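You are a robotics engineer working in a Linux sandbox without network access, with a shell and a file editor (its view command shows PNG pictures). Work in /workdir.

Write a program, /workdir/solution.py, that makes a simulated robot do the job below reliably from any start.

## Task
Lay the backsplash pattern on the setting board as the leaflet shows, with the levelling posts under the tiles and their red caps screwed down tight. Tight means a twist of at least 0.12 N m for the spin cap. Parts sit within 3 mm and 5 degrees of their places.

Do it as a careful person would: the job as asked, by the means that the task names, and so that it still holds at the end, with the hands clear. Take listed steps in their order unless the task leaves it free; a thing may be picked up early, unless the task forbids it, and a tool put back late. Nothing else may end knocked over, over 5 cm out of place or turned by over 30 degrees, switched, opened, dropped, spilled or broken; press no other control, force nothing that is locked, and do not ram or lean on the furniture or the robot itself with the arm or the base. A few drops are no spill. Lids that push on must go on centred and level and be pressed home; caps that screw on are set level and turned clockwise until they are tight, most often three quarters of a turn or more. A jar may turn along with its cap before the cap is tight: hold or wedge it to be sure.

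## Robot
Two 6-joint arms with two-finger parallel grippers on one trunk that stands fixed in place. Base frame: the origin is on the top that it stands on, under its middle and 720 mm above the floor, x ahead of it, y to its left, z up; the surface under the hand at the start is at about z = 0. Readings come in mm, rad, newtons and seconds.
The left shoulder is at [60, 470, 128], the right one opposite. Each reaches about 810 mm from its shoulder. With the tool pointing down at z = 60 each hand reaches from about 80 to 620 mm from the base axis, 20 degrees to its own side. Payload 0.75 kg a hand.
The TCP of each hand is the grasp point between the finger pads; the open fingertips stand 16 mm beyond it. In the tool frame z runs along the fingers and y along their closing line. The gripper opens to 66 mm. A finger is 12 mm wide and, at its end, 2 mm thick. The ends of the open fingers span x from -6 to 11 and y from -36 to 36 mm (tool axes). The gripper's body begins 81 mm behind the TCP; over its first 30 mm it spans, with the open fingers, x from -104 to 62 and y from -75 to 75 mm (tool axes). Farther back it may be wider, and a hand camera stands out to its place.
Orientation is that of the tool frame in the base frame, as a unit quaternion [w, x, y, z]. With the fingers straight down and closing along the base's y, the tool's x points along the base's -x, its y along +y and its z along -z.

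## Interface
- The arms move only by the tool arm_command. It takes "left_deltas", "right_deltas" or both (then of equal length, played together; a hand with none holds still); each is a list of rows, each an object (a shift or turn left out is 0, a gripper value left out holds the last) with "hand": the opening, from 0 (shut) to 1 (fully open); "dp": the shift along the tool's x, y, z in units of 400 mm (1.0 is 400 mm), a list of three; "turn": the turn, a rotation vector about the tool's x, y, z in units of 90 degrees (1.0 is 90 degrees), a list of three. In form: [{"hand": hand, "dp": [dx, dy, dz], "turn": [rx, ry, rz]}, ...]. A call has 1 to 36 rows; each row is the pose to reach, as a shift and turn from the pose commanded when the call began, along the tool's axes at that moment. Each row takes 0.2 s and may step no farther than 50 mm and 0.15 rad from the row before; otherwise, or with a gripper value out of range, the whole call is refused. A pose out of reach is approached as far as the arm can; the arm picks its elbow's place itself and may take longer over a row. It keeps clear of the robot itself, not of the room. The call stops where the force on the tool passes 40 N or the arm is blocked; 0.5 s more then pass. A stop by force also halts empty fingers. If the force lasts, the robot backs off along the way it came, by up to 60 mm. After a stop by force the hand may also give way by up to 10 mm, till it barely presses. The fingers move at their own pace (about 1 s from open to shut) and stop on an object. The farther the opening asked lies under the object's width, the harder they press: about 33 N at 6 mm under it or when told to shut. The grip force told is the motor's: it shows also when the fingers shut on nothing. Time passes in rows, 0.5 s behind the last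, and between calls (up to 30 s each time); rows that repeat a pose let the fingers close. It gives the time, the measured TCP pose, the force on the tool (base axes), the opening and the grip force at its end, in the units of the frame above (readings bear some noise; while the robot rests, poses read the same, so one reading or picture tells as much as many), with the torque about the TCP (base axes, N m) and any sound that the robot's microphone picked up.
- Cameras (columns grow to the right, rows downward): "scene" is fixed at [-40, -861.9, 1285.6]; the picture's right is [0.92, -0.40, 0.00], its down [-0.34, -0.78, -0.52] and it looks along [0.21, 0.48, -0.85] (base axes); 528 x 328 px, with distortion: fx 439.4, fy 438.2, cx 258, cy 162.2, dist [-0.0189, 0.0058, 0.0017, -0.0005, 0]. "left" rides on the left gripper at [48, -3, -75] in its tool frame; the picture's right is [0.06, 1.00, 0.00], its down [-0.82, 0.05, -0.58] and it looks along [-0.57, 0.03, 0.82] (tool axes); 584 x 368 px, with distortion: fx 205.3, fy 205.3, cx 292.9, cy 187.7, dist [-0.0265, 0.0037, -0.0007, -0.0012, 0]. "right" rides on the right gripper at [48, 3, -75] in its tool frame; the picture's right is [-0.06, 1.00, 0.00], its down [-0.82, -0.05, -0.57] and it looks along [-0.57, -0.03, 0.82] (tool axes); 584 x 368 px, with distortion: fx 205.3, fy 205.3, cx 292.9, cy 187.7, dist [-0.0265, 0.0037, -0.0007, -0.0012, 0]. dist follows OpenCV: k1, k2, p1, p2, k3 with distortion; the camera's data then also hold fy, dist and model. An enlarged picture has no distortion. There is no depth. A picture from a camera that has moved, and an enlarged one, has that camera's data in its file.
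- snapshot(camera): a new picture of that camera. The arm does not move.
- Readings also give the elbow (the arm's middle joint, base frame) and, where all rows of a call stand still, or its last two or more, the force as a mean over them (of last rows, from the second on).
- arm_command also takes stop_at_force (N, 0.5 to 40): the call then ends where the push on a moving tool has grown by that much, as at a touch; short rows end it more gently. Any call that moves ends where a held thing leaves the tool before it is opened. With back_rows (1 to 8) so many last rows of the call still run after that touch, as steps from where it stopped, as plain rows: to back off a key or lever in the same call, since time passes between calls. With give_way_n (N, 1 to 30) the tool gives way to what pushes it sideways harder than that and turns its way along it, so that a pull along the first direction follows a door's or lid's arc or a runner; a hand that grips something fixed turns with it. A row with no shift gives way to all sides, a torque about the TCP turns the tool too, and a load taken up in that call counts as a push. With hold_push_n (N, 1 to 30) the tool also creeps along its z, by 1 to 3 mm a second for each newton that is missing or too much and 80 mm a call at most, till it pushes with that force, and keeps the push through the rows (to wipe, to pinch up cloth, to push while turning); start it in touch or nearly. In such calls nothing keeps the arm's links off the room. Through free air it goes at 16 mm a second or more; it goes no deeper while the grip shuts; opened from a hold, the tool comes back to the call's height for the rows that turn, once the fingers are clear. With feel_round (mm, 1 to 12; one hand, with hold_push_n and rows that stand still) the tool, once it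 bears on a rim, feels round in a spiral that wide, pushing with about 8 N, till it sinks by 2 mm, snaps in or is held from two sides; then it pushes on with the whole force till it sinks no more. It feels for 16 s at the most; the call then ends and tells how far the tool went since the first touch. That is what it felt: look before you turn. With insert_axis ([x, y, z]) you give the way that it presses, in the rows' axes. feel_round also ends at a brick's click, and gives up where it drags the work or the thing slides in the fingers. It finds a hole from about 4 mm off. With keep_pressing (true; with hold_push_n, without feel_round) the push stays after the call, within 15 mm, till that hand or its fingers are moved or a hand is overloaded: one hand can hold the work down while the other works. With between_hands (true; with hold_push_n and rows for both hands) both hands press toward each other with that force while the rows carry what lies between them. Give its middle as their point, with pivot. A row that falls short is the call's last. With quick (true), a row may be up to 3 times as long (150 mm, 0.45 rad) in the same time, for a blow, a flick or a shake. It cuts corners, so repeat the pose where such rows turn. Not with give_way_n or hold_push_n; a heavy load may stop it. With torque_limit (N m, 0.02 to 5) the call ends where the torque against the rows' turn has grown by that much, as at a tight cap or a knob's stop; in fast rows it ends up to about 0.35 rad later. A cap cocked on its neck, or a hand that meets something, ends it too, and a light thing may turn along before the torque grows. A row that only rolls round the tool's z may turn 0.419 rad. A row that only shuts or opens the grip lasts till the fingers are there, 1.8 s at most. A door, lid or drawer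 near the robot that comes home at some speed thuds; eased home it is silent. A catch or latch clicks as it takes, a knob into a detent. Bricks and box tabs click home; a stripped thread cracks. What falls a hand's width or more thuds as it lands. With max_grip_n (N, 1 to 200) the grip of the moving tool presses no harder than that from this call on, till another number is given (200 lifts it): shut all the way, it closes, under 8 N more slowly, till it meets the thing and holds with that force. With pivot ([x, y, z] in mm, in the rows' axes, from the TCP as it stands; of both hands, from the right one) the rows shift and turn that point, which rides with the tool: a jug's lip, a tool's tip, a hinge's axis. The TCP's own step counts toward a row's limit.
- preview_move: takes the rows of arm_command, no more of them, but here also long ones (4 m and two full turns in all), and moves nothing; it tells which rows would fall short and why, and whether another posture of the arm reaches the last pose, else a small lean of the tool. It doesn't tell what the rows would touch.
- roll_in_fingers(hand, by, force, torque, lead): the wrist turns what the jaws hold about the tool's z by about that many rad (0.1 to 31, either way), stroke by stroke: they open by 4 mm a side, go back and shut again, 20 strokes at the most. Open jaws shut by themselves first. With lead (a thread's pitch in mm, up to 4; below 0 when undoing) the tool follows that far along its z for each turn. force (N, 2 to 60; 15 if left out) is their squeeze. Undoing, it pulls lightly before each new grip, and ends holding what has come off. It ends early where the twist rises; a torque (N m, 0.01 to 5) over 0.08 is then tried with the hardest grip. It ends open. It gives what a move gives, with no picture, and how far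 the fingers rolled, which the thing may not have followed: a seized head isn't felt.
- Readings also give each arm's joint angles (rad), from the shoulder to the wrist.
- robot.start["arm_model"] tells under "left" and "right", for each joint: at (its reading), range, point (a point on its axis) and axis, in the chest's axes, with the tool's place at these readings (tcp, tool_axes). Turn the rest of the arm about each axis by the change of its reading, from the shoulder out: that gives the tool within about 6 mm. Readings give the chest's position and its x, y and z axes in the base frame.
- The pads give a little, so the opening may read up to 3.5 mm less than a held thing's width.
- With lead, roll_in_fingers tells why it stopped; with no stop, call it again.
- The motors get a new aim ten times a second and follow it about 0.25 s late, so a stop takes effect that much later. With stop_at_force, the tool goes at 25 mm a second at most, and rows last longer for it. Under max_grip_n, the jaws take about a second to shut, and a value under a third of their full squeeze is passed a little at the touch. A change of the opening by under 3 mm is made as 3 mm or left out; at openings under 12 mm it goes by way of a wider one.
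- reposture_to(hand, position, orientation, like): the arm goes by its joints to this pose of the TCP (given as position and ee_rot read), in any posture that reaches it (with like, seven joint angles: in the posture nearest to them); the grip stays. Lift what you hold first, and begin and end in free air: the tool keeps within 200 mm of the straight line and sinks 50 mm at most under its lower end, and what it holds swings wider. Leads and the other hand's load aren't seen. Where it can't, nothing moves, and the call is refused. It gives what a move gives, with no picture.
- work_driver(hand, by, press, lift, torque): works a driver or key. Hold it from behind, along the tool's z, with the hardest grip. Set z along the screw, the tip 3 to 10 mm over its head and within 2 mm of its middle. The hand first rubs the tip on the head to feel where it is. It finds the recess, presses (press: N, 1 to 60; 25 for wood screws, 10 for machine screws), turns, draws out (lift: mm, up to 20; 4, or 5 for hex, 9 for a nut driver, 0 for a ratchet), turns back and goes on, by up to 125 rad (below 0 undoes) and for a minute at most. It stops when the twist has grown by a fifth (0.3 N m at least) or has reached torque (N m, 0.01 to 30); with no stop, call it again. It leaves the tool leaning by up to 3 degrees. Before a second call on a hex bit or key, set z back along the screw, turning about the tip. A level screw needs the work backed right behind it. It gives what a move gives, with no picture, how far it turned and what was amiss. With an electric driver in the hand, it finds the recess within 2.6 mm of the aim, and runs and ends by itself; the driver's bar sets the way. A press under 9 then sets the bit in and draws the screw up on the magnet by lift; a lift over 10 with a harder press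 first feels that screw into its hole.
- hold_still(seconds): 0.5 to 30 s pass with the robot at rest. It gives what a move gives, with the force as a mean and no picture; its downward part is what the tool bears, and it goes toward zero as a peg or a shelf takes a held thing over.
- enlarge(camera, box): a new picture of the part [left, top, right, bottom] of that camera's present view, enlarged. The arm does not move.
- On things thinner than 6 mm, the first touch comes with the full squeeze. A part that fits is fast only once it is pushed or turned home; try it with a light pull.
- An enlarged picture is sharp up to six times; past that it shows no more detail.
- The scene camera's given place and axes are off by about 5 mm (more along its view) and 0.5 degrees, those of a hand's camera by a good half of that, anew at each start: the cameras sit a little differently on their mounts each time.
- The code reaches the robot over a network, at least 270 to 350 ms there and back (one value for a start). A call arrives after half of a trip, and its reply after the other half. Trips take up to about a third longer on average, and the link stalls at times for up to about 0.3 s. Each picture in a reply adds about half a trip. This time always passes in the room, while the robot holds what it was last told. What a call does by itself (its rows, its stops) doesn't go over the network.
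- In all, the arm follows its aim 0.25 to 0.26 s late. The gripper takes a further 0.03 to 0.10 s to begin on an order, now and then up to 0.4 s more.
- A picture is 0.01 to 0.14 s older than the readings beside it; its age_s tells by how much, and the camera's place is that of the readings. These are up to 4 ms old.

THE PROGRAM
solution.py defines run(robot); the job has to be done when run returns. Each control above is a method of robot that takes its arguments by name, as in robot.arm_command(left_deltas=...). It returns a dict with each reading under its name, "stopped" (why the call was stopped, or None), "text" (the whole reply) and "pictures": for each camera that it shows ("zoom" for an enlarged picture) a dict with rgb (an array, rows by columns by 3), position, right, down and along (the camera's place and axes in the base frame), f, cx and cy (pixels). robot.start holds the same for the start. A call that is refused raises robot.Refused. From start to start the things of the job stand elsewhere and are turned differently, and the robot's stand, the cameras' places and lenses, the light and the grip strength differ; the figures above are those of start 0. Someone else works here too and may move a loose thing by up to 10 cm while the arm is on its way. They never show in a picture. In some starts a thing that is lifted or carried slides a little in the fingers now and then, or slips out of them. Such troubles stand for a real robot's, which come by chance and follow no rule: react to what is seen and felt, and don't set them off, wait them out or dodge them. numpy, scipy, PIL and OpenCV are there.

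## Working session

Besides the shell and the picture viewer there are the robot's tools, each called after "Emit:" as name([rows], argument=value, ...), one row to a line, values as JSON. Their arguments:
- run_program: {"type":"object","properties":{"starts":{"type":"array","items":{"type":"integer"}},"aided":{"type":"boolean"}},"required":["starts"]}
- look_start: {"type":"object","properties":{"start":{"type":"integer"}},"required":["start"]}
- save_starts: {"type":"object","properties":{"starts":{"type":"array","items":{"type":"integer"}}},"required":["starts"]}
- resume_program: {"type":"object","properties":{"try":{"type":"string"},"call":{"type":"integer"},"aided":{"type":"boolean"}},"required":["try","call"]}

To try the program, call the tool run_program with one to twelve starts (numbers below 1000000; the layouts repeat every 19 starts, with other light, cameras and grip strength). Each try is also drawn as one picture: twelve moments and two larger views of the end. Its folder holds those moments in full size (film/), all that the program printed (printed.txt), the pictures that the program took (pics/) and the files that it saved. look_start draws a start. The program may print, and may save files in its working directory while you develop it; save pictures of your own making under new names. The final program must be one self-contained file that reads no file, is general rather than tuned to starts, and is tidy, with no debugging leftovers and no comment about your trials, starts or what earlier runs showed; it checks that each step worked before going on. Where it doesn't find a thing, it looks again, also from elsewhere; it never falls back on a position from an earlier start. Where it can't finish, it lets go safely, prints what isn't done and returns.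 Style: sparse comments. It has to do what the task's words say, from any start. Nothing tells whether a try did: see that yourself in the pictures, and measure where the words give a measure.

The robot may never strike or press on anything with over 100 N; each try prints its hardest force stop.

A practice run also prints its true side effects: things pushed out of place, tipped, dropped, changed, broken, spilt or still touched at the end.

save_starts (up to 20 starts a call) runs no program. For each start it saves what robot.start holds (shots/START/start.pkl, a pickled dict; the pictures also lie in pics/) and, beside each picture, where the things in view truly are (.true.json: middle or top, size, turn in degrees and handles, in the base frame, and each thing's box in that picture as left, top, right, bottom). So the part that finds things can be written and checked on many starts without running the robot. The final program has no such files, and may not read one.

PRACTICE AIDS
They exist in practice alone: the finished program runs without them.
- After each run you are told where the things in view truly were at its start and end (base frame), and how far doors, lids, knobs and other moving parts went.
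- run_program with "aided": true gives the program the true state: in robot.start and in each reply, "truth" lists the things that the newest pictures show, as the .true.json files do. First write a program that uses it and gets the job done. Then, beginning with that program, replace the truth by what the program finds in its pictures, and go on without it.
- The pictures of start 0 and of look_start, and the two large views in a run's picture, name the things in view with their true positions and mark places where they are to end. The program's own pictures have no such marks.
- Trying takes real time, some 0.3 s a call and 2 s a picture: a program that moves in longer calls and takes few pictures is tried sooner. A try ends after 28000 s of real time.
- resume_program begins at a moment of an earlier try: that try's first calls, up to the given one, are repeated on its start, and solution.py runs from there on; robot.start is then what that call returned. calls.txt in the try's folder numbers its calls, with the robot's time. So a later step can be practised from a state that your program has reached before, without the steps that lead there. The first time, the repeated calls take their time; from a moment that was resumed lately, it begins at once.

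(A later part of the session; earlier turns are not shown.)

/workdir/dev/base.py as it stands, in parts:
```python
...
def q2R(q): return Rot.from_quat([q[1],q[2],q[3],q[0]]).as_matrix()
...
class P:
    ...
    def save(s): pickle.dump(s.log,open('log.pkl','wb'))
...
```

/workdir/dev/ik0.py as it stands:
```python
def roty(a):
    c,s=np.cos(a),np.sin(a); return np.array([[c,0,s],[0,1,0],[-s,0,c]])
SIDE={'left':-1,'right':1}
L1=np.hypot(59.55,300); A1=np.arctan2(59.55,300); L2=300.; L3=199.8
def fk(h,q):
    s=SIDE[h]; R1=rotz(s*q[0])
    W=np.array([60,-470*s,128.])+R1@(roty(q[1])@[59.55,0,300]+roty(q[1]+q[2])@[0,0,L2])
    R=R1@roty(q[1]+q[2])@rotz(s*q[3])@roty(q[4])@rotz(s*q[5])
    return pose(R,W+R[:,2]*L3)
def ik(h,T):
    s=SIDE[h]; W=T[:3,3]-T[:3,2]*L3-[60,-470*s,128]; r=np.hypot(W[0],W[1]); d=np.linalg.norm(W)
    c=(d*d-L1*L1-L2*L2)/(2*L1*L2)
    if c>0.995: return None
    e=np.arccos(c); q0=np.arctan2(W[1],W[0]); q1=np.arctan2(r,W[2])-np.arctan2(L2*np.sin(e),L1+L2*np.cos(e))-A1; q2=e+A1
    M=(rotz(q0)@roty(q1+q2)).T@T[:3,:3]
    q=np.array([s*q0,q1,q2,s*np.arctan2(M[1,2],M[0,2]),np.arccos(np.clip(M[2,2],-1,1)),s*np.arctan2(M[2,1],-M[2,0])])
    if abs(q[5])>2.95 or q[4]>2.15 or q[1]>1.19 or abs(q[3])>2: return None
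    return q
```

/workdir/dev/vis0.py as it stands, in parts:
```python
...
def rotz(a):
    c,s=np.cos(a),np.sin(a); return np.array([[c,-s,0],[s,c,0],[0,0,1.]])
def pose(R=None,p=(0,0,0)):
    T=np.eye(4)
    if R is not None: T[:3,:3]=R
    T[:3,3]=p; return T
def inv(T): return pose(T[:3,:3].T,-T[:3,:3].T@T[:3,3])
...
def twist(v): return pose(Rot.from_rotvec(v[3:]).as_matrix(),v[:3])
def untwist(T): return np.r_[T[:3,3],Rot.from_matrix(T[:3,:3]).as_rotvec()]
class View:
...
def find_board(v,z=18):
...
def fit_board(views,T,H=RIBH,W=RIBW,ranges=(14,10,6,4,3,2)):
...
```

Emit:
run_program(starts=[6,16,11], aided=true)

```text
start 6: the program ran to its end; ended at 257 s after 212 calls; force stops 0; side effects: none; picture: runs/004_start6/film.png
truly, at the start (base frame, mm): white long tile middle [246.0, 215.0, 6.0], turned 153.0 degrees; green long tile middle [500.0, -417.0, 6.0], turned 93.0 degrees; orange square tile middle [501.0, 219.0, 6.0], turned -132.0 degrees; blue square tile middle [314.0, -246.0, 6.0], turned 169.0 degrees; white long tile middle [191.0, -284.0, 6.0], turned 29.0 degrees; green long tile middle [349.0, 335.0, 6.0], turned -10.0 degrees; green long tile middle [407.0, 443.0, 6.0], turned 6.0 degrees; orange square tile middle [520.0, 91.0, 6.0], turned 51.0 degrees; white long tile middle [336.0, -519.0, 6.0], turned 169.0 degrees; blue pencil trim middle [562.0, 343.0, 10.0], turned -137.0 degrees; blue pencil trim middle [506.0, -148.0, 10.0], turned 103.0 degrees; levelling post middle [487.0, -17.0, 18.0], turned -21.0 degrees; levelling post middle [411.0, -215.0, 18.0], turned -77.0 degrees; levelling post middle [399.0, -302.0, 18.0], turned 109.0 degrees; spin cap middle [134.0, -75.0, 15.0], turned 110.0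 degrees; spin cap middle [300.0, -344.0, 15.0], turned 79.0 degrees
truly, at the end (base frame, mm): white long tile middle [246.0, 215.0, 6.0], turned 153.0 degrees; green long tile middle [500.0, -417.0, 6.0], turned 93.0 degrees; orange square tile middle [501.0, 219.0, 6.0], turned -132.0 degrees; blue square tile middle [314.0, -246.0, 6.0], turned 169.0 degrees; white long tile middle [191.0, -284.0, 6.0], turned 29.0 degrees; green long tile middle [349.0, 335.0, 6.0], turned -10.0 degrees; green long tile middle [407.0, 443.0, 6.0], turned 6.0 degrees; orange square tile middle [520.0, 91.0, 6.0], turned 51.0 degrees; white long tile middle [336.0, -519.0, 6.0], turned 169.0 degrees; blue pencil trim middle [562.0, 343.0, 10.0], turned -137.0 degrees; blue pencil trim middle [506.0, -148.0, 10.0], turned 103.0 degrees; levelling post middle [487.0, -17.0, 18.0], turned -21.0 degrees; levelling post middle [411.0, -215.0, 18.0], turned -77.0 degrees; levelling post middle [399.0, -302.0, 18.0], turned 109.0 degrees; spin cap middle [134.0, -75.0, 15.0], turned 110.0 degrees; spin cap middle [300.0, -344.0, 15.0], turned 79.0 degrees
 4.  ] [-0.34 -0.5  -0.13] [-2.0, 5.3, 0.3] 65.9 None
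left [337.94  11.97  99.68] -> [ 0.46 -0.77  2.02] [-0.05 -0.31 -0.24] [-10.1, 18.5, -3.2] 65.9 None
left [297.06  24.56 104.  ] -> [  0.84  -0.46 -11.1 ] [1.32 0.33 0.36] [6.3, -13.1, -2.1] 65.9 None
left [347.75 -48.5  100.72] -> [1.25 0.8  1.58] [ 0.54 -0.36 -0.09] [-11.5, 17.7, -2.6] 65.9 None
left [325.78  47.1  101.97] -> [-0.58 -0.7  -9.07] [ 1.16  0.48 -0.17] [10.0, -12.9, -0.5] 65.9 None
left [303.41 -32.49 117.47] -> [1.39 1.09 0.53] [ 0.42 -0.32  0.03] [-8.7, 12.5, -3.0] 65.9 None
left [316.45  41.37  82.28] -> [ 2.35 -1.17 -0.08] [-0.06 -0.14  0.07] [0.3, -1.7, -0.3] 65.9 None
left [314.6   -1.65 118.3 ] -> [-2.    1.65 -8.3 ] [ 1.51  0.36 -0.23] [-1.7, 0.8, -2.6] 65.9 None
left [308.84  28.27  77.41] -> [1.06 0.03 2.09] [-0.   -0.44 -0.02] [-8.6, 13.6, -1.1] 65.9 None
left [335.03  14.48 144.73] -> [ 1.37  0.02 -9.33] [ 1.29  0.32 -0.1 ] [8.3, -15.0, 0.0] 65.9 None
left [326.21 140.59 155.54] -> [ 2.39 -2.19 -4.04] [ 0.4   0.06 -0.32] [9.1, -8.4, -1.5] 65.9 None
left [296.63 -18.88 115.47] -> [-1.13 -0.52 -2.97] [ 0.84  0.06 -0.22] [-7.5, 17.3, -3.1] 65.9 None
left [310.98  16.03  84.68] -> [  0.52   0.67 -11.18] [1.28 0.26 0.71] [7.4, -19.2, -2.1] 65.9 None
left [387.15  59.1  109.16] -> [1.45 1.   1.54] [-0.02 -0.18  0.17] [-11.6, 15.3, -3.8] 65.9 None
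left [335.75  26.28 157.24] -> [ 0.55 -0.08 -5.64] [ 0.8  -0.06  0.22] [-4.1, 7.1, -4.6] 65.9 None
left [348.94  29.67 142.48] -> [1.06 0.53 2.22] [ 0.01  0.13 -0.25] [-9.4, 18.5, -4.3] 65.9 None
left [296.44  29.63 141.77] -> [ 0.36 -0.93 -9.77] [1.25 0.2  0.05] [10.2, -17.9, 1.8] 65.9 None
left [306.03  59.67 152.53] -> [ 0.57 -1.57 -8.63] [1.1  0.5  0.26] [8.1, -18.2, 2.4] 65.9 None
left [377.03  48.79  75.83] -> [-0.23  2.01  0.67] [ 0.33  0.09 -0.06] [-8.1, 11.1, 1.0] 65.9 None
left [365.2   46.93 115.2 ] -> [ -0.7    0.17 -14.5 ] [1.33 0.72 0.12] [1.9, -3.3, -6.7] 65.9 None
left [372.45   4.34 171.96] -> [1.75 1.56 0.94] [ 0.3  -0.23  0.22] [-11.5, 15.7, -6.6] 65.9 None
left [307.31  48.88 143.98] -> [ 0.99 -0.78 -8.38] [1.22 0.21 0.35] [7.5, -16.3, 0.0] 65.9 None
left [339.62 -19.13 137.58] -> [1.38 0.33 1.02] [ 0.24 -0.31  0.04] [-7.6, 19.8, -4.0] 65.9 None
left [302.5  72.5 120. ] -> [ 0.7 -1.2 -8. ] [ 1.2   0.19 -0.43] [8.8, -14.6, 0.7] 65.9 None
left [332.5  32.5  90. ] -> [-0.6  0.7  1.3] [ 0.46 -0.34 -0.46] [-8.8, 13.3, -2.9] 65.9 None
left [332.5  72.5 200. ] -> [  1.3  -1.8 -12.8] [1.26 0.34 0.11] [1.2, -3.3, -4.7] 65.9 None

start 16: the program ran to its end; ended at 272 s after 212 calls; force stops 0; side effects: none; picture: runs/004_start16/film.png
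truly, at the start (base frame, mm): white long tile middle [182.0, 191.0, 6.0], turned -33.0 degrees; green long tile middle [156.0, -122.0, 6.0], turned -32.0 degrees; orange square tile middle [353.0, 492.0, 6.0], turned 143.0 degrees; blue square tile middle [535.0, -414.0, 6.0], turned -19.0 degrees; white long tile middle [390.0, -250.0, 6.0], turned -170.0 degrees; green long tile middle [255.0, 326.0, 6.0], turned 40.0 degrees; green long tile middle [180.0, 14.0, 6.0], turned 72.0 degrees; orange square tile middle [616.0, 266.0, 6.0], turned -136.0 degrees; white long tile middle [140.0, -331.0, 6.0], turned -135.0 degrees; blue pencil trim middle [496.0, 190.0, 10.0], turned -161.0 degrees; blue pencil trim middle [530.0, -291.0, 10.0], turned -104.0 degrees; levelling post middle [379.0, 203.0, 18.0], turned 11.0 degrees; levelling post middle [473.0, -99.0, 18.0], turned 73.0 degrees; levelling post middle [499.0, -164.0, 18.0], turned -39.0 degrees; spin cap middle [392.0, -470.0, 15.0], turned 112.0 degrees; spin cap middle [265.0, -394.0, 15.0], turned 164.0 degrees
truly, at the end (base frame, mm): white long tile middle [182.0, 191.0, 6.0], turned -33.0 degrees; green long tile middle [156.0, -122.0, 6.0], turned -32.0 degrees; orange square tile middle [353.0, 492.0, 6.0], turned 143.0 degrees; blue square tile middle [535.0, -414.0, 6.0], turned -19.0 degrees; white long tile middle [390.0, -250.0, 6.0], turned -170.0 degrees; green long tile middle [255.0, 326.0, 6.0], turned 40.0 degrees; green long tile middle [180.0, 14.0, 6.0], turned 72.0 degrees; orange square tile middle [616.0, 266.0, 6.0], turned -136.0 degrees; white long tile middle [140.0, -331.0, 6.0], turned -135.0 degrees; blue pencil trim middle [496.0, 190.0, 10.0], turned -161.0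 degrees; blue pencil trim middle [530.0, -291.0, 10.0], turned -104.0 degrees; levelling post middle [379.0, 203.0, 18.0], turned 11.0 degrees; levelling post middle [473.0, -99.0, 18.0], turned 73.0 degrees; levelling post middle [499.0, -164.0, 18.0], turned -39.0 degrees; spin cap middle [392.0, -470.0, 15.0], turned 112.0 degrees; spin cap middle [265.0, -394.0, 15.0], turned 164.0 degrees
0.39 0.13] [10.3, -23.9, 0.6] 66.0 None
left [330.78  47.1  101.97] -> [ 0.22 -0.1  -7.67] [ 0.84  0.48 -0.36] [10.1, -14.6, -0.3] 66.0 None
left [284.19 -36.53 106.64] -> [-2.09  0.43  1.36] [-0.04 -0.26 -0.21] [-10.5, 22.7, -4.2] 66.0 None
left [308.41 -32.49 117.47] -> [ -0.11   0.19 -10.57] [1.21 0.09 0.39] [12.1, -20.5, 1.1] 66.0 None
left [321.45  41.37  82.28] -> [-0.95 -2.57 -3.58] [0.14 0.37 0.03] [7.8, -11.1, -0.9] 66.0 None
left [319.6   -1.65 118.3 ] -> [ -1.8    2.35 -13.9 ] [ 1.49  0.88 -0.2 ] [5.7, -8.8, -3.9] 66.0 None
left [313.84  28.27  77.41] -> [-0.84  0.63  2.89] [-0.34 -0.04  0.13] [-12.6, 20.0, -3.3] 66.0 None
left [340.03  14.48 144.73] -> [ 0.97 -0.28 -8.03] [1.01 0.66 0.08] [9.6, -16.3, 1.4] 66.0 None
left [331.21 140.59 155.54] -> [ 1.29  0.11 -1.94] [-0.13  0.16 -0.24] [9.6, -9.2, -0.4] 66.0 None
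left [307.05  15.8  150.07] -> [-1.85  2.9   2.23] [ 0.02 -0.08  0.1 ] [-9.7, 13.2, -3.0] 66.0 None
left [370.87  98.72  83.44] -> [-1.37 -1.02  7.36] [-0.86 -0.2  -0.01] [2.6, -3.2, 4.7] 66.0 None
left [377.99 102.83  87.33] -> [-0.09 -0.83  2.27] [-0.3  -0.24 -0.48] [1.4, -1.3, 1.5] 66.0 None
left [301.63 -18.88 115.47] -> [-2.33 -0.32  2.23] [-0.43  0.03 -0.21] [-11.1, 24.5, -5.9] 66.0 None
left [284.76 -41.36 103.36] -> [ 0.04  0.66 -2.36] [0.54 0.34 0.07] [-6.3, 17.2, -5.4] 66.0 None
left [315.98  16.03  84.68] -> [ 0.22 -0.13 -6.98] [0.77 0.26 0.2 ] [6.3, -14.6, -2.7] 66.0 None
left [392.15  59.1  109.16] -> [-0.75  1.4   3.64] [-0.15  0.03 -0.  ] [-13.4, 16.4, -5.0] 66.0 None
left [303.92  21.66 116.92] -> [-0.32  1.74  2.88] [-0.12  0.24 -0.43] [-6.3, 18.6, -3.1] 66.0 None
left [340.75  26.28 157.24] -> [-0.85  0.42  2.16] [ 0.09 -0.2   0.25] [-13.1, 20.3, -7.2] 66.0 None
left [353.94  29.67 142.48] -> [0.76 0.73 3.02] [-0.39  0.36 -0.1 ] [-12.0, 22.8, -6.8] 66.0 None
left [301.44  29.63 141.77] -> [-0.14 -0.73 -8.47] [0.9  0.38 0.04] [12.1, -20.4, 2.9] 66.0 None
left [311.03  59.67 152.53] -> [-0.03 -1.47 -7.23] [0.81 0.62 0.39] [9.7, -19.4, 2.6] 66.0 None
left [382.03  48.79  75.83] -> [-1.13  2.11  1.97] [0.14 0.09 0.09] [-8.7, 11.9, 0.2] 66.0 None
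left [370.2   46.93 115.2 ] -> [ -1.8    2.27 -13.7 ] [1.03 0.79 0.24] [1.7, -2.5, -7.0] 66.0 None
left [307.5  72.5 120. ] -> [ 1.6 -1.3 -6.3] [ 0.48  0.55 -0.13] [10.8, -15.7, 0.1] 66.0 None
left [337.5  32.5  90. ] -> [-2.5  2.   2. ] [ 0.11 -0.11 -0.34] [-8.7, 13.3, -1.3] 66.0 None
left [337.5  72.5 200. ] -> [ -1.9   0.1 -11.4] [ 1.26  0.69 -0.23] [0.2, -0.4, -6.2] 66.0 None

start 11: the program ran to its end; ended at 266 s after 212 calls; force stops 0; side effects: none; picture: runs/004_start11/film.png
truly, at the start (base frame, mm): white long tile middle [293.0, 205.0, 6.0], turned 33.0 degrees; green long tile middle [156.0, -221.0, 6.0], turned 165.0 degrees; orange square tile middle [494.0, -29.0, 6.0], turned -167.0 degrees; blue square tile middle [299.0, -394.0, 6.0], turned 90.0 degrees; white long tile middle [523.0, -410.0, 6.0], turned 55.0 degrees; green long tile middle [529.0, 418.0, 6.0], turned 74.0 degrees; green long tile middle [323.0, 529.0, 6.0], turned -92.0 degrees; orange square tile middle [373.0, 348.0, 6.0], turned -3.0 degrees; white long tile middle [200.0, -411.0, 6.0], turned -59.0 degrees; blue pencil trim middle [438.0, 249.0, 10.0], turned -29.0 degrees; blue pencil trim middle [271.0, -252.0, 10.0], turned -69.0 degrees; levelling post middle [526.0, -154.0, 18.0], turned 145.0 degrees; levelling post middle [486.0, 84.0, 18.0], turned 138.0 degrees; levelling post middle [505.0, 171.0, 18.0], turned 51.0 degrees; spin cap middle [413.0, -326.0, 15.0], turned 18.0 degrees; spin cap middle [526.0, -258.0, 15.0], turned -2.0 degrees
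truly, at the end (base frame, mm): white long tile middle [293.0, 205.0, 6.0], turned 33.0 degrees; green long tile middle [156.0, -221.0, 6.0], turned 165.0 degrees; orange square tile middle [494.0, -29.0, 6.0], turned -167.0 degrees; blue square tile middle [299.0, -394.0, 6.0], turned 90.0 degrees; white long tile middle [523.0, -410.0, 6.0], turned 55.0 degrees; green long tile middle [323.0, 529.0, 6.0], turned -92.0 degrees; orange square tile middle [373.0, 348.0, 6.0], turned -3.0 degrees; white long tile middle [200.0, -411.0, 6.0], turned -59.0 degrees; blue pencil trim middle [438.0, 249.0, 10.0], turned -29.0 degrees; blue pencil trim middle [271.0, -252.0, 10.0], turned -69.0 degrees; levelling post middle [526.0, -154.0, 18.0], turned 145.0 degrees; levelling post middle [486.0, 84.0, 18.0], turned 138.0 degrees; levelling post middle [505.0, 171.0, 18.0], turned 51.0 degrees; spin cap middle [413.0, -326.0, 15.0], turned 18.0 degrees; spin cap middle [526.0, -258.0, 15.0], turned -2.0 degrees; spin cap middle [177.0, 166.0, 15.0], turned -63.0 degrees
8.2, -17.3, -1.4] 66.1 None
left [350.25 -38.5  100.72] -> [2.95 0.   3.68] [ 0.29 -0.94  0.28] [1.6, -2.1, 5.4] 66.1 None
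left [328.28  57.1  101.97] -> [ 0.52 -1.2  -8.87] [ 1.1   0.47 -0.42] [10.8, -14.9, -0.7] 66.1 None
left [305.91 -22.49 117.47] -> [ 1.69  2.99 -0.77] [ 0.6  -0.47  0.14] [-8.8, 14.9, -3.0] 66.1 None
left [400.82  71.56 134.7 ] -> [  1.28   0.84 -11.3 ] [ 1.12  0.16 -0.55] [15.0, -11.3, 0.8] 66.1 None
left [318.95  51.37  82.28] -> [ 3.95 -1.17  3.72] [-0.21 -0.46  0.23] [0.4, -1.4, 3.3] 66.1 None
left [317.1    8.35 118.3 ] -> [ 3.9   1.25 -9.6 ] [ 1.34  0.03 -0.12] [9.9, -13.9, -0.8] 66.1 None
left [311.34  38.27  77.41] -> [-0.94 -0.17  0.39] [ 0.13 -0.44  0.09] [-10.9, 13.9, -1.6] 66.1 None
left [328.71 150.59 155.54] -> [ 1.29 -0.99 -5.34] [ 0.74  0.31 -0.77] [12.0, -8.4, 1.5] 66.1 None
left [368.37 108.72  83.44] -> [-0.37  3.68  0.36] [ 0.27 -0.16 -0.31] [-7.6, 9.2, 0.1] 66.1 None
left [299.13  -8.88 115.47] -> [ 0.47 -1.32 -1.97] [ 0.14 -0.43  0.02] [-9.5, 21.6, -4.2] 66.1 None
left [282.26 -31.36 103.36] -> [ 1.54 -0.94  1.04] [ 0.39 -0.51  0.55] [2.1, -6.4, 3.9] 66.1 None
left [313.48  26.03  84.68] -> [ 0.72  1.37 -9.28] [ 1.55 -0.17  0.29] [7.2, -13.6, -3.0] 66.1 None
left [389.65  69.1  109.16] -> [0.05 0.8  1.54] [ 0.29 -0.44  0.59] [-12.2, 15.1, -2.7] 66.1 None
left [285.23 -68.85  76.4 ] -> [ 2.07  0.15 -1.2 ] [ 0.45 -0.73  0.42] [-4.4, 10.8, 0.7] 66.1 None
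left [301.42  31.66 116.92] -> [ 2.98  0.74 -8.82] [1.2  0.02 0.28] [6.3, -15.4, -1.5] 66.1 None
left [383.95  55.61 126.35] -> [0.35 2.19 1.45] [ 0.37 -0.61 -0.06] [-12.2, 10.7, -3.3] 66.1 None
left [416.73 126.37 163.68] -> [ -0.93  -0.77 -11.38] [ 1.    0.97 -0.06] [-1.0, -1.3, -6.6] 66.1 None
left [338.25  36.28 157.24] -> [-0.15  0.82 -0.44] [ 0.46 -0.23  0.29] [-11.1, 14.6, -5.6] 66.1 None
left [294.8   14.33 124.74] -> [  2.9    0.27 -10.24] [1.47 0.13 0.05] [10.8, -18.5, 1.0] 66.1 None
left [298.94  39.63 141.77] -> [  1.36  -1.13 -10.27] [ 0.94 -0.34  0.19] [9.9, -14.9, -0.7] 66.1 None
left [379.53  58.79  75.83] -> [ 0.57 -1.19  5.57] [-0.04 -0.25  0.15] [0.2, -0.5, 4.0] 66.1 None
left [367.7   56.93 115.2 ] -> [ -0.    -0.63 -11.2 ] [1.34 0.37 0.05] [10.7, -13.3, -0.2] 66.1 None
left [305.   82.5 120. ] -> [ 4.4  0.  -8.3] [ 0.76 -0.28 -0.22] [7.7, -13.5, -1.8] 66.1 None
left [335.   42.5  90. ] -> [-1.   1.1 -0.1] [ 0.46 -0.46 -0.34] [-9.2, 13.0, -3.3] 66.1 None
left [335.   82.5 200. ] -> [  0.2  -1.6 -15. ] [1.6  0.46 0.  ] [1.4, -1.5, -5.8] 66.1 None
```

```bash
cd /workdir; ls runs runs/004_start6 | head -30; du -sh runs; df -h . | tail -1
cat > dev/ana1.py <<'EOF'
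import sys,pickle,time; sys.path.insert(0,'dev')
exec(open('dev/base.py').read()+open('dev/vis0.py').read()+open('dev/ik0.py').read())
out={}
for s in (6,16,11):
    L=pickle.load(open(f'runs/004_start{s}/log.pkl','rb'))
    rec=[];last=None;prevq={}
    for name,k,r in L[1:]:
        if name in('arm_command','hold_still'):
            last=r
            if name=='arm_command': meta=k['meta']
        if name=='snapshot':
            h=k['camera'];v=View(r['pictures'][h]); B,sc=find_board(v)
            T,n,e=fit_board([v],inv(v.T)@B)
            rec.append(dict(h=h,q=np.delete(last[h+'_joint angles'],2),qc=ik(h,pose(meta[2],meta[1])),cam=v.T,T=T,n=n,e=e,sc=sc,tcp=pose(q2R(last[h+'_ee_rot']),last[h+'_position']),F=last[h+'_contact_force'],t=last['time_s'],pic=r['pictures'][h]))
    out[s]=rec
    print(s,[(x['n'],round(x['e'],2)) for x in rec[:26]])
pickle.dump(out,open('/tmp/cal.pkl','wb'))
EOF
python3 dev/ana1.py
```

```text
runs:
002_start0
003_start0
004_start11
004_start16
004_start6

runs/004_start6:
calls.txt
film
film.png
log.pkl
pics
printed.txt
solution.py
313M	runs
/dev/vda        252G  1.7G   80G   3% /
6 [(238, 0.1), (196, 0.09), (274, 0.16), (169, 0.11), (224, 0.15), (237, 0.13), (244, 0.16), (254, 0.17), (231, 0.12), (231, 0.13), (154, 0.11), (218, 0.13), (260, 0.16), (221, 0.14), (241, 0.17), (205, 0.15), (243, 0.17), (251, 0.15), (253, 0.14), (202, 0.1), (265, 0.18), (259, 0.17), (186, 0.11), (255, 0.14), (228, 0.15), (250, 0.16)]
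16 [(242, 0.09), (194, 0.1), (222, 0.1), (235, 0.1), (263, 0.1), (261, 0.1), (229, 0.11), (239, 0.08), (159, 0.11), (234, 0.09), (262, 0.11), (240, 0.1), (258, 0.1), (203, 0.09), (249, 0.12), (260, 0.11), (254, 0.1), (217, 0.08), (278, 0.11), (257, 0.11), (186, 0.08), (257, 0.1), (216, 0.12), (248, 0.11), (255, 0.12), (207, 0.09)]
11 [(227, 0.11), (177, 0.1), (217, 0.11), (230, 0.11), (237, 0.12), (256, 0.14), (228, 0.11), (233, 0.11), (143, 0.09), (214, 0.1), (257, 0.14), (220, 0.12), (249, 0.15), (198, 0.11), (238, 0.13), (256, 0.12), (254, 0.12), (198, 0.1), (262, 0.16), (256, 0.12), (165, 0.09), (252, 0.13), (215, 0.12), (246, 0.15), (239, 0.12), (197, 0.1)]
```

```bash
cd /workdir; cat > dev/ana2.py <<'EOF'
import sys,pickle,time; sys.path.insert(0,'dev')
exec(open('dev/base.py').read()+open('dev/vis0.py').read()+open('dev/ik0.py').read())
from scipy.optimize import least_squares
D=pickle.load(open('/tmp/cal.pkl','rb'))
def mean_pose(Ts):
    T=Ts[0]
    for i in range(3): T=T@twist(np.mean([untwist(inv(T)@x) for x in Ts],0))
    return T
def grav(h,q):
    a1=q[1]+A1; a2=q[1]+q[2]; T=fk(h,q); s=SIDE[h]; R1=rotz(s*q[0]); z=R1.T@T[:3,2]
    Rf=roty(a2); ax4=Rf[:,2]; ax5=Rf@rotz(s*q[3])[:,1]
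    tq=np.cross(z*0.1,[0,0,-1.])
    return np.array([0,2.0*0.3*np.sin(a1)+1.4*0.3*np.sin(a2)+tq[1],1.4*0.3*np.sin(a2)+tq[1],s*tq@ax4,tq@ax5,0])
if __name__=='__main__':
  for s,rec in D.items():
    for h in ('right','left'):
        R=[r for r in rec if r['h']==h]
        M=mean_pose([inv(fk(h,r['q']))@r['cam'] for r in R])
        for r in R: r['qm']=ik(h,r['cam']@inv(M))
        print(s,h,'mount',M[:3,3],'dq',1000*np.mean([r['qm']-r['q'] for r in R],0),1000*np.std([r['qm']-r['q'] for r in R],0))
        R=[r for r in R[:26] if r['n']>100]
        B0=mean_pose([r['cam']@r['T'] for r in R])
        def res(x,mode):
            B=B0@twist(x[:6]*[1,1,1,.01,.01,.01]); Mt=M@twist(x[6:12]*[1,1,1,.01,.01,.01]); o=[]
            for r in R:
                q=r['qm']+x[12:18]*.01
                if mode>=1: q=q+grav(h,r['qm'])*x[18:24]*.01
                if mode>=2: q=q+np.clip((r['qc']-r['q'])/0.003,-1,1)*x[24:30]*.01
                E=untwist(inv(fk(h,q)@Mt)@B@inv(r['T']))
                o.append(E*[1,1,1,150,150,150])
            return np.r_[np.ravel(o),x[6:9]/3,x[9:12]/0.5,x[12:]/10,x[:6]/100]
        for mode in (0,1,2):
            f=least_squares(res,np.zeros(30),args=(mode,)); e=f.fun[:len(R)*6].reshape(-1,6)
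            B=B0@twist(f.x[:6]*[1,1,1,.01,.01,.01])
            print('  mode',mode,'rms',e.std(0)/[1,1,1,2.6,2.6,2.6],'off',np.degrees(f.x[12:18]*.01),'B',B[:3,3],np.degrees(untwist(B)[3:]))
            if mode==2: print('     mount',f.x[6:12],'grav',f.x[18:24],'back',np.degrees(f.x[24:]*.01))
EOF
python3 dev/ana2.py
```

```text
6 right mount [ 47.9    2.77 -75.81] dq [ 0.12 -0.56  0.95 -0.04 -0.66  0.13] [0.7  1.23 2.07 0.92 1.37 0.87]
  mode 0 rms [0.14 0.26 0.14 0.07 0.04 0.06] off [ 0.22 -0.04  0.33 -1.82 -2.28 -0.65] B [349.14  -3.19  21.23] [-0.12 -0.25 -0.34]
  mode 1 rms [0.14 0.25 0.14 0.07 0.05 0.05] off [ 0.22  0.13  0.14 -1.83 -2.31 -0.64] B [349.03  -3.41  19.13] [-0.25 -0.17 -0.34]
  mode 2 rms [0.14 0.24 0.13 0.07 0.05 0.05] off [ 0.22  0.17  0.15 -1.82 -2.32 -0.64] B [349.01  -3.39  19.  ] [-0.25 -0.16 -0.34]
     mount [-0.51  1.94 -1.82  0.14  0.    0.01] grav [-0.   -0.1   0.87  3.35 -0.3   0.  ] back [-0.01  0.01  0.01 -0.01  0.    0.02]
6 left mount [ 47.38  -2.66 -75.13] dq [-0.16 -1.7   3.16 -0.37 -1.99  0.13] [0.66 1.5  2.83 0.86 1.84 1.03]
  mode 0 rms [0.37 0.33 0.21 0.07 0.1  0.06] off [ 0.1   0.24 -0.08 -1.16  3.12 -0.13] B [330.81   1.6   22.83] [-0.22  0.09  0.21]
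  mode 1 rms [0.36 0.31 0.21 0.07 0.09 0.05] off [ 0.1   0.46  0.01 -1.16  3.07 -0.16] B [331.17   0.94  23.69] [-0.37  0.01  0.19]
  mode 2 rms [0.36 0.3  0.19 0.07 0.1  0.04] off [ 0.1   0.47 -0.01 -1.17  3.06 -0.17] B [331.27   0.96  23.55] [-0.35 -0.01  0.18]
     mount [ 1.3  -0.27 -2.35 -0.37  0.4   0.26] grav [ 0.   -0.51 -0.68 -1.93  1.4   0.  ] back [ 0.02 -0.01  0.01 -0.01 -0.01 -0.02]
16 right mount [ 48.     2.82 -75.86] dq [ 0.2  -0.59  0.96  0.28 -0.5   0.16] [0.83 0.89 1.86 0.67 1.12 1.06]
  mode 0 rms [0.2  0.2  0.15 0.06 0.07 0.08] off [-0.58  0.12  0.21  4.57 -2.75 -1.36] B [340.91   8.39  17.4 ] [-0.36  0.06  0.69]
  mode 1 rms [0.2  0.2  0.15 0.06 0.07 0.08] off [-0.58  0.21  0.09  4.56 -2.76 -1.36] B [340.76   8.18  15.95] [-0.46  0.12  0.69]
  mode 2 rms [0.2  0.2  0.14 0.06 0.06 0.07] off [-0.58  0.22  0.14  4.57 -2.78 -1.35] B [340.73   8.21  15.83] [-0.45  0.12  0.69]
     mount [-0.46  1.17 -2.56 -0.35  0.41  0.29] grav [-0.   -0.01  0.48  2.43 -0.11 -0.  ] back [-0.   -0.   -0.   -0.   -0.    0.04]
16 left mount [ 47.26  -2.55 -74.84] dq [-0.5  -1.1   2.18 -0.35 -0.62 -0.43] [0.92 1.16 2.25 0.72 2.05 1.19]
  mode 0 rms [0.27 0.23 0.16 0.08 0.07 0.04] off [-0.03  0.27  0.15  0.68  1.13 -0.6 ] B [333.41  -0.55  20.66] [ 0.03  0.3  -0.16]
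  mode 1 rms [0.27 0.23 0.17 0.07 0.07 0.04] off [-0.03  0.18  0.18  0.68  1.13 -0.61] B [333.7   -1.03  22.94] [-0.15  0.18 -0.17]
  mode 2 rms [0.27 0.22 0.15 0.07 0.07 0.04] off [-0.03  0.12  0.23  0.66  1.14 -0.61] B [333.81  -1.08  23.29] [-0.18  0.14 -0.18]
     mount [ 0.04  2.24  3.55 -0.38 -0.12 -0.08] grav [ 0.   -0.08 -0.56 -3.69 -1.61 -0.  ] back [-0.01 -0.01  0.01 -0.01  0.01 -0.01]
11 right mount [ 47.74   2.57 -75.93] dq [-0.19 -0.83  1.41  0.34 -0.98 -0.24] [0.79 1.39 2.16 0.87 1.56 0.84]
  mode 0 rms [0.19 0.16 0.17 0.05 0.04 0.03] off [-0.04  0.01  0.01  0.66  0.12  1.74] B [338.01   0.78  22.68] [-0.12 -0.18  0.14]
  mode 1 rms [0.19 0.16 0.17 0.05 0.04 0.04] off [-0.04 -0.08 -0.2   0.66  0.12  1.73] B [338.25   1.15  24.4 ] [ 0.01 -0.27  0.14]
  mode 2 rms [0.19 0.16 0.17 0.05 0.04 0.04] off [-0.04 -0.1  -0.21  0.66  0.11  1.73] B [338.29   1.2   24.52] [ 0.03 -0.28  0.14]
     mount [ 0.23  2.9   6.83  0.18 -0.09 -0.06] grav [ 0.   -0.04  0.76 -3.28 -1.83  0.  ] back [-0.   -0.    0.    0.    0.02  0.01]
11 left mount [ 47.41  -2.67 -75.04] dq [ 0.15 -1.11  2.03  0.4  -0.87  0.1 ] [0.81 2.03 3.45 0.77 2.72 1.43]
  mode 0 rms [0.72 0.81 1.64 0.45 0.25 0.1 ] off [-0.38 -0.29  0.44  4.33 -3.43  2.59] B [340.6   -6.09  22.  ] [ 0.13  0.46 -0.95]
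  mode 1 rms [0.64 0.85 1.46 0.4  0.25 0.12] off [-0.39  1.49 -3.34  4.45 -3.83  2.35] B [341.44  -8.12  16.54] [ 0.06  0.55 -1.12]
  mode 2 rms [0.61 0.82 1.42 0.4  0.25 0.11] off [-0.4   1.66 -3.47  4.2  -3.86  2.29] B [341.05  -8.11  15.41] [ 0.1   0.68 -1.11]
     mount [-0.33 -0.79 -0.8  -0.77  0.18  0.12] grav [-0.   -2.42 15.55  1.94 -3.69 -0.  ] back [ 0.01  0.05 -0.02  0.33  0.02 -0.09]
```

```bash
cd /workdir; cat > dev/ana3.py <<'EOF'
exec(open('dev/ana2.py').read().split("if __name__")[0])
for s,rec in D.items():
    Ms={}
    for h in ('right','left'):
        R=[r for r in rec if r['h']==h]
        Ms[h]=M=mean_pose([inv(fk(h,r['q']))@r['cam'] for r in R])
        for r in R: r['qm']=ik(h,r['cam']@inv(M))
    R=[r for r in rec if r['h']=='right'][:26]+[r for r in rec if r['h']=='left']
    B0=mean_pose([r['cam']@r['T'] for r in R]); B0=pose(None,B0[:3,3])
    S=np.array([1,1,1,.01,.01,.01])
    def res(x):
        B=B0@twist(x[:6]*S); o=[]
        for r in R:
            y=x[6:18] if r['h']=='right' else x[18:30]
            E=untwist(inv(fk(r['h'],r['qm']+y[6:]*.01)@Ms[r['h']]@twist(y[:6]*S))@B@inv(r['T']))
            o.append(E*[1,1,1,150,150,150])
        return np.r_[np.ravel(o),x[6:]/np.tile([10,10,10,2,2,2]+[15]*6,2),x[3:5]*10]
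    f=least_squares(res,np.zeros(30),loss='soft_l1',f_scale=0.5); e=f.fun[:len(R)*6].reshape(-1,6)
    print(s,'B',(B0@twist(f.x[:6]*S))[:3,3],np.degrees(f.x[3:6]*.01))
    for h,y,ee in (('right',f.x[6:18],e[:26]),('left',f.x[18:30],e[26:])):
        print('  ',h,'mount',y[:3],np.degrees(y[3:6]*.01),'off',np.degrees(y[6:]*.01),'rms',ee.std(0))
    if s==11:
        for r,ee in zip(R[26:],e[26:]): print(ee,r['q'],r['n'])
    R=[r for r in rec if r['h']=='right'][26:]
    if s==6:
      for r in R:
        y=f.x[6:18];B=B0@twist(f.x[:6]*S)
        print((B@inv(r['T']))[:3,3]-(fk('right',r['qm']+y[6:]*.01)@Ms['right']@twist(y[:6]*S))[:3,3],'cmd',fk('right',r['qc'])[:3,3],'read',r['tcp'][:3,3],'cam',fk('right',r['qm'])[:3,3],np.round(1000*(r['qc']-r['q'])))
EOF
python3 dev/ana3.py
```

```text
6 B [336.56   4.45  20.68] [-0.03 -0.01  0.91]
   right mount [-0.39  2.25 -2.06] [0.12 0.02 0.01] off [ 1.63  0.01  0.3  -1.61 -2.29 -0.49] rms [0.25 0.36 0.19 0.19 0.15 0.17]
   left mount [ 1.21 -0.36 -2.31] [-0.24  0.25  0.15] off [-0.5   0.52 -0.18 -1.3   3.04 -0.04] rms [0.41 0.35 0.34 0.16 0.23 0.14]
[-0.37  0.14 -0.35] cmd [334.5 -47.5  90. ] read [333.  -48.3  92.3] cam [332.99 -48.43  92.05] [-2.  6. -3.  2. -4. -0.]
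[-0.25  0.04 -0.34] cmd [336.5 -47.5  90. ] read [334.9 -47.2  92. ] cam [334.81 -47.55  91.87] [-4.  5. -2.  2. -3. -4.]
[-0.31  0.08 -0.01] cmd [338.5 -47.5  90. ] read [337.2 -47.9  91.5] cam [337.29 -48.04  91.36] [-2.  5. -4.  2. -1. -3.]
[-0.25  0.09 -0.02] cmd [340.5 -47.5  90. ] read [338.7 -47.8  92.1] cam [338.77 -47.91  91.34] [-3.  6. -4.  2. -2. -3.]
[-0.31  0.03 -0.04] cmd [338.5 -47.5  90. ] read [339.  -47.7  91.6] cam [338.87 -47.81  91.34] [ 0.  0.  5.  2. -7.  0.]
[-0.25  0.08 -0.05] cmd [336.5 -47.5  90. ] read [338.6 -47.5  91.2] cam [338.36 -47.51  91.24] [ 1. -4. 12.  2. -8.  1.]
[-0.47  0.23 -0.12] cmd [334.5 -47.5  90. ] read [336.2 -47.5  89.6] cam [336.14 -47.81  89.51] [  2.  -8.  12.   2. -11.   4.]
[-0.24  0.24 -0.15] cmd [332.5 -47.5  90. ] read [334.  -47.9  87.3] cam [333.75 -48.33  87.2 ] [  3. -12.  12.   2. -10.   3.]
[-0.23  0.07 -0.15] cmd [330.5 -47.5  90. ] read [333.2 -48.4  86.2] cam [332.39 -48.68  85.22] [  4. -16.  14.   2. -12.   4.]
[-0.54  0.2  -0.27] cmd [328.5 -47.5  90. ] read [329.9 -48.2  83.7] cam [329.74 -48.53  83.74] [  3. -18.  11.   2. -11.   1.]
[-0.44  0.27 -0.03] cmd [326.5 -47.5  90. ] read [327.8 -48.3  81.6] cam [327.88 -48.6   81.71] [  3. -22.  11.   2.  -9.   3.]
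[-0.2   0.41 -0.18] cmd [324.5 -47.5  90. ] read [326.8 -49.1  80.9] cam [326.5  -49.33  81.06] [  4. -24.  10.   2.  -8.   4.]
[-0.14  0.35 -0.16] cmd [326.5 -47.5  90. ] read [326.7 -49.1  81.2] cam [326.42 -49.27  81.38] [  1. -19.   4.   2.  -5.   1.]
[-0.31  0.22 -0.18] cmd [328.5 -47.5  90. ] read [327.1 -48.6  82.1] cam [326.91 -48.87  82.22] [ -2. -15.  -2.   2.  -4.  -2.]
[-0.34  0.04 -0.25] cmd [330.5 -47.5  90. ] read [328.8 -48.3  83.8] cam [328.78 -48.46  84.22] [ -3. -11.  -3.   2.  -3.  -4.]
[-0.48  0.02 -0.22] cmd [332.5 -47.5  90. ] read [330.5 -48.1  86. ] cam [331.02 -47.74  86.95] [-4. -7. -3.  2. -3. -4.]
[-0.25  0.14 -0.2 ] cmd [334.5 -47.5  90. ] read [332.5 -48.   88. ] cam [332.68 -48.36  88.08] [-3. -3. -3.  2. -2. -3.]
[-0.22 -0.02 -0.06] cmd [336.5 -47.5  90. ] read [334.6 -47.3  90.5] cam [334.87 -47.7   90.29] [-4.  1. -2.  2. -3. -4.]
[-0.2  -0.05 -0.08] cmd [336.5 -43.5  92. ] read [337.8 -44.5  93.6] cam [337.63 -44.69  93.28] [ 3.  2.  2.  2. -4.  3.]
[-0.34 -0.06 -0.1 ] cmd [336.5 -43.5  94. ] read [337.4 -45.   94.1] cam [337.44 -45.12  93.86] [ 3.  1. -1.  2. -4.  3.]
[-0.43 -0.17 -0.2 ] cmd [336.5 -43.5  96. ] read [337.1 -45.4  94. ] cam [337.29 -45.15  94.84] [ 3. -2. -4.  2. -1.  3.]
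[-0.23  0.07 -0.08] cmd [336.5 -43.5  98. ] read [337.3 -44.9  96.6] cam [337.13 -45.1   96.41] [ 3. -4.  1.  2. -4.  3.]
[-0.27 -0.04 -0.08] cmd [336.5 -43.5  96. ] read [337.2 -44.9  96.7] cam [337.14 -45.    96.41] [  3.  -2.   5.   2. -10.   3.]
[-0.3   0.   -0.05] cmd [336.5 -43.5  94. ] read [337.4 -44.4  96.6] cam [337.33 -44.55  96.26] [  3.  -1.   9.   2. -12.   3.]
[-0.4   0.29 -0.08] cmd [336.5 -43.5  92. ] read [338.4 -43.2  96.1] cam [338.12 -43.52  96.03] [  3.   0.  14.   2. -11.   3.]
[-0.4  -0.09 -0.19] cmd [336.5 -43.5  90. ] read [338.4 -42.9  95. ] cam [338.03 -43.34  93.93] [ 3.  2. 13.  2. -9.  3.]
[-0.48 -0.01 -0.15] cmd [336.5 -43.5  88. ] read [338.5 -42.9  93.3] cam [338.35 -43.    93.11] [  3.   3.  13.   2. -10.   3.]
[-0.42  0.12  0.11] cmd [336.5 -43.5  86. ] read [338.  -43.4  90.6] cam [337.97 -43.62  90.36] [ 3.  3.  9.  2. -9.  3.]
[-0.57  0.15 -0.12] cmd [336.5 -43.5  84. ] read [338.2 -43.3  89.8] cam [338.18 -43.42  89.16] [  3.   4.  11.   2. -11.   3.]
[-0.45  0.12 -0.02] cmd [336.5 -43.5  82. ] read [338.1 -43.   87.4] cam [338.12 -43.12  87.19] [  1.   3.  11.   2. -10.   3.]
[-0.26  0.15 -0.05] cmd [336.5 -43.5  84. ] read [337.8 -43.3  86.9] cam [337.65 -43.43  86.54] [ 1.  1.  6.  2. -4.  3.]
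[-0.72  0.02 -0.31] cmd [336.5 -43.5  86. ] read [337.2 -44.   86.7] cam [337.39 -44.42  86.7 ] [ 1. -0.  2.  2. -6.  3.]
[-0.63  0.02 -0.2 ] cmd [336.5 -43.5  88. ] read [336.8 -44.8  86.8] cam [336.8  -45.13  86.68] [ 1. -2. -1.  2. -5.  3.]
[-0.48 -0.06 -0.17] cmd [336.5 -43.5  90. ] read [336.8 -44.7  87.5] cam [336.69 -44.85  87.58] [ 1. -3. -1.  2. -2.  3.]
[-0.47  0.05 -0.14] cmd [336.5 -43.5  92. ] read [336.7 -44.7  88.7] cam [336.66 -44.84  88.96] [ 1. -5. -2.  2. -3.  3.]
[-0.36  0.23 -0.06] cmd [336.5 -43.5  94. ] read [336.3 -45.1  89.2] cam [336.33 -45.29  89.69] [ 1. -6. -5.  2. -2.  3.]
[-0.48  0.04 -0.12] cmd [336.5 -43.5  94. ] read [336.5 -44.6  90.3] cam [336.68 -44.79  90.42] [ 1. -6. -1.  2. -4.  3.]
[-0.37  0.15 -0.13] cmd [336.5 -43.5  94. ] read [336.6 -44.3  90.8] cam [336.73 -44.63  90.95] [ 1. -6.  0.  2. -4.  3.]
[-0.49  0.13  0.02] cmd [336.5 -43.5  94. ] read [336.7 -44.3  91.3] cam [336.87 -44.5   91.17] [ 1. -6.  2.  2. -4.  3.]
[-0.39  0.16  0.02] cmd [336.5 -43.5  94. ] read [336.8 -44.1  91.6] cam [336.89 -44.37  91.48] [ 1. -6.  2.  2. -4.  3.]
16 B [343.07   5.67  23.71] [-0.03 -0.    0.66]
   right mount [-0.76  2.22 -4.38] [-0.26  0.34  0.19] off [-0.99 -0.45  0.34  4.66 -2.5  -1.67] rms [0.4  0.46 0.28 0.14 0.19 0.2 ]
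   left mount [0.25 2.15 3.67] [-0.27 -0.08 -0.04] off [-1.16 -0.07  0.23  0.52  1.2  -0.88] rms [0.4  0.36 0.4  0.27 0.24 0.12]
11 B [345.66  -4.78  24.05] [-0.01 -0.04 -0.76]
   right mount [0.13 2.62 7.09] [ 0.11 -0.02  0.02] off [-1.13 -0.2   0.1   0.81  0.23  1.53] rms [0.28 0.3  0.27 0.16 0.14 0.1 ]
   left mount [-0.02 -0.06 -2.15] [-0.4   0.07  0.  ] off [-0.73 -0.25  0.13  3.98 -3.46  2.44] rms [0.88 0.8  1.72 1.19 0.7  0.19]
[-4.19  3.79 -8.84 -6.07 -3.4   0.26] [0.77 0.95 0.43 0.38 1.89 0.49] 225
[ 0.34  0.2  -0.05 -0.32 -0.36  0.16] [ 1.15  0.57  1.26 -0.34  1.31  1.56] 206
[ 0.54  0.11  0.37  0.09  0.14 -0.02] [ 1.07  0.76  0.84 -0.16  1.65  2.19] 191
[ 0.21 -0.25 -0.07 -0.34  0.21  0.02] [ 1.14  0.72  0.96 -0.2   1.69  1.23] 210
[ 0.57  0.06  0.5   0.14  0.58 -0.44] [0.96 0.94 0.5  0.26 1.64 1.21] 205
[-0.08 -0.28 -0.24 -0.08  0.1   0.02] [0.93 0.47 1.37 0.16 1.24 2.22] 169
[ 0.06  0.09  0.05  0.21  0.09 -0.04] [1.   0.59 1.1  0.29 1.29 2.01] 261
[-0.22 -0.01 -0.03  0.31 -0.11 -0.01] [0.71 0.47 1.31 0.42 1.19 2.4 ] 247
[-0.38 -0.04  0.19  0.04  0.1   0.04] [0.93 0.47 1.4  0.22 1.19 1.87] 191
[-0.45 -0.25  0.07  0.19  0.21  0.13] [0.96 0.42 1.44 0.29 0.97 1.9 ] 252
[ 0.05 -0.18  0.1  -0.13  0.17 -0.12] [0.96 0.65 1.11 0.21 1.51 1.91] 165
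[-0.09 -0.3  -0.13  0.1   0.01  0.1 ] [0.65 0.17 1.7  0.5  1.25 2.33] 164
[-0.74 -0.35  0.14  0.03  0.12  0.31] [0.85 0.38 1.54 0.03 1.11 2.83] 143
[ 0.64  0.36  0.64 -0.03 -0.12 -0.53] [ 1.15  0.81  0.71 -0.12  1.73  2.64] 192
[ 0.47  0.19 -0.26 -0.04 -0.04 -0.01] [ 1.24  0.82  0.72 -0.23  1.66  1.8 ] 230
[-0.12 -0.14 -0.3  -0.29 -0.35  0.26] [ 1.11  0.38  1.61 -0.23  0.81  0.83] 206
[-0.05  0.01  0.16  0.2  -0.09 -0.13] [ 0.89  0.66  0.97 -0.03  1.57  0.41] 173
[-0.54 -1.26 -0.17 -0.32  0.71 -0.15] [ 1.18  0.98  0.49 -0.01  1.65  0.01] 127
[ 0.02 -0.01 -0.44 -0.46 -0.22  0.31] [ 1.2   0.4   1.47 -0.39  1.1   1.15] 212
[-0.08  0.05  0.35  0.15  0.08 -0.02] [0.74 0.56 1.14 0.43 1.4  1.22] 241
[-0.32 -0.05  0.07  0.18 -0.   -0.16] [0.62 0.52 1.11 0.38 1.56 1.47] 185
[ 0.28  0.11  0.03  0.26  0.02 -0.12] [0.99 0.62 0.89 0.04 1.67 0.92] 244
[ 0.16 -0.04  0.04 -0.02 -0.13 -0.13] [1.06 0.56 1.14 0.07 1.41 2.18] 226
[-0.06  0.13 -0.26  0.16  0.06  0.08] [1.01 0.48 1.21 0.14 1.43 1.74] 239
[ 0.35  0.07  0.18  0.03 -0.3  -0.03] [ 0.94  0.6   1.18 -0.07  1.31  0.97] 164
[ 0.1   0.54 -0.15  0.17 -0.01  0.07] [ 0.94  0.54  1.21 -0.02  1.31  0.09] 225
```

```bash
cd /workdir
cat > dev/ana4.py <<'EOF'
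exec(open('dev/ana2.py').read().split("if __name__")[0])
rows=[]
for s in (6,16,11):
    L=pickle.load(open(f'runs/004_start{s}/log.pkl','rb'))
    prev={h:pose(q2R(L[0][2][h+'_ee_rot']),L[0][2][h+'_position']) for h in SIDE}
    for name,k,r in L[1:]:
        if name!='arm_command': continue
        h,p,R=k['meta']; T=pose(R,p); P0=prev[h]; prev[h]=T
        if np.linalg.norm(P0[:3,3]-p)<10: continue
        rv=Rot.from_matrix(P0[:3,:3].T@R).as_rotvec(); t=0.75
        Tm=pose(P0[:3,:3]@Rot.from_rotvec(rv*t).as_matrix(),P0[:3,3]+(p-P0[:3,3])*t)
        qc=ik(h,T); qm=ik(h,Tm)
        if qc is None or qm is None: continue
        q=np.delete(r[h+'_joint angles'],2)
        rows.append((s,h,qc-q,qc-qm,grav(h,q)))
import PIL.Image, PIL.ImageDraw
im=PIL.Image.new('RGB',(1500,800),'white'); d=PIL.ImageDraw.Draw(im)
for j in range(6):
    ox,oy=(j%3)*500+250,(j//3)*400+200
    d.line([ox-240,oy,ox+240,oy],fill='grey'); d.line([ox,oy-190,ox,oy+190],fill='grey')
    for v in (-30,-20,-10,10,20,30): d.line([ox-240,oy-v*5,ox+240,oy-v*5],fill=(230,230,230)); d.text((ox+2,oy-v*5),str(v),fill='black')
    for s,h,e,dq,g in rows:
        x=ox+np.clip(dq[j]*2000,-240,240); y=oy-e[j]*5000
        c={6:'red',16:'green',11:'blue'}[s]
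        (d.ellipse if h=='left' else d.rectangle)([x-2,y-2,x+2,y+2],outline=c,fill=c if h=='left' else None)
    for sg in (1,-1):
        A=np.array([[1,g[j],e[j]*1000] for s,h,e,dq,g in rows if dq[j]*sg>0.015])
        c=np.linalg.lstsq(A[:,:2],A[:,2],rcond=None)[0]; print(j,sg,len(A),c,'mean',A[:,2].mean().round(1),'sd',A[:,2].std().round(1),(A[:,:2]@c-A[:,2]).std().round(1),A[:,1].min().round(2),A[:,1].max().round(2))
im.save('/tmp/m.png')
EOF
python3 dev/ana4.py
```

```text
0 1 67 [-0.02  0.  ] mean -0.0 sd 2.1 2.1 0.0 0.0
0 -1 69 [-0.24  0.  ] mean -0.2 sd 4.0 4.0 0.0 0.0
1 1 91 [ 51.9  -55.77] mean 3.7 sd 8.2 7.6 0.72 0.97
1 -1 69 [  7.43 -36.99] mean -18.8 sd 7.3 3.9 0.21 0.89
2 1 70 [  72.32 -155.14] mean 7.1 sd 6.4 6.2 0.4 0.45
2 -1 98 [  44.3  -115.68] mean -3.8 sd 12.3 12.2 0.39 0.44
3 1 64 [ 5.1  -1.99] mean 5.1 sd 4.9 4.9 -0.04 0.02
3 -1 66 [0.85 5.36] mean 0.9 sd 4.0 4.0 -0.03 0.04
4 1 102 [ 1.23 62.38] mean 1.2 sd 7.0 7.0 -0.03 0.02
4 -1 51 [-6.95 63.54] mean -6.2 sd 5.5 5.5 -0.01 0.04
5 1 78 [2.93 0.  ] mean 2.9 sd 3.4 3.4 0.0 0.0
5 -1 87 [-2.74  0.  ] mean -2.7 sd 5.1 5.1 0.0 0.0
```

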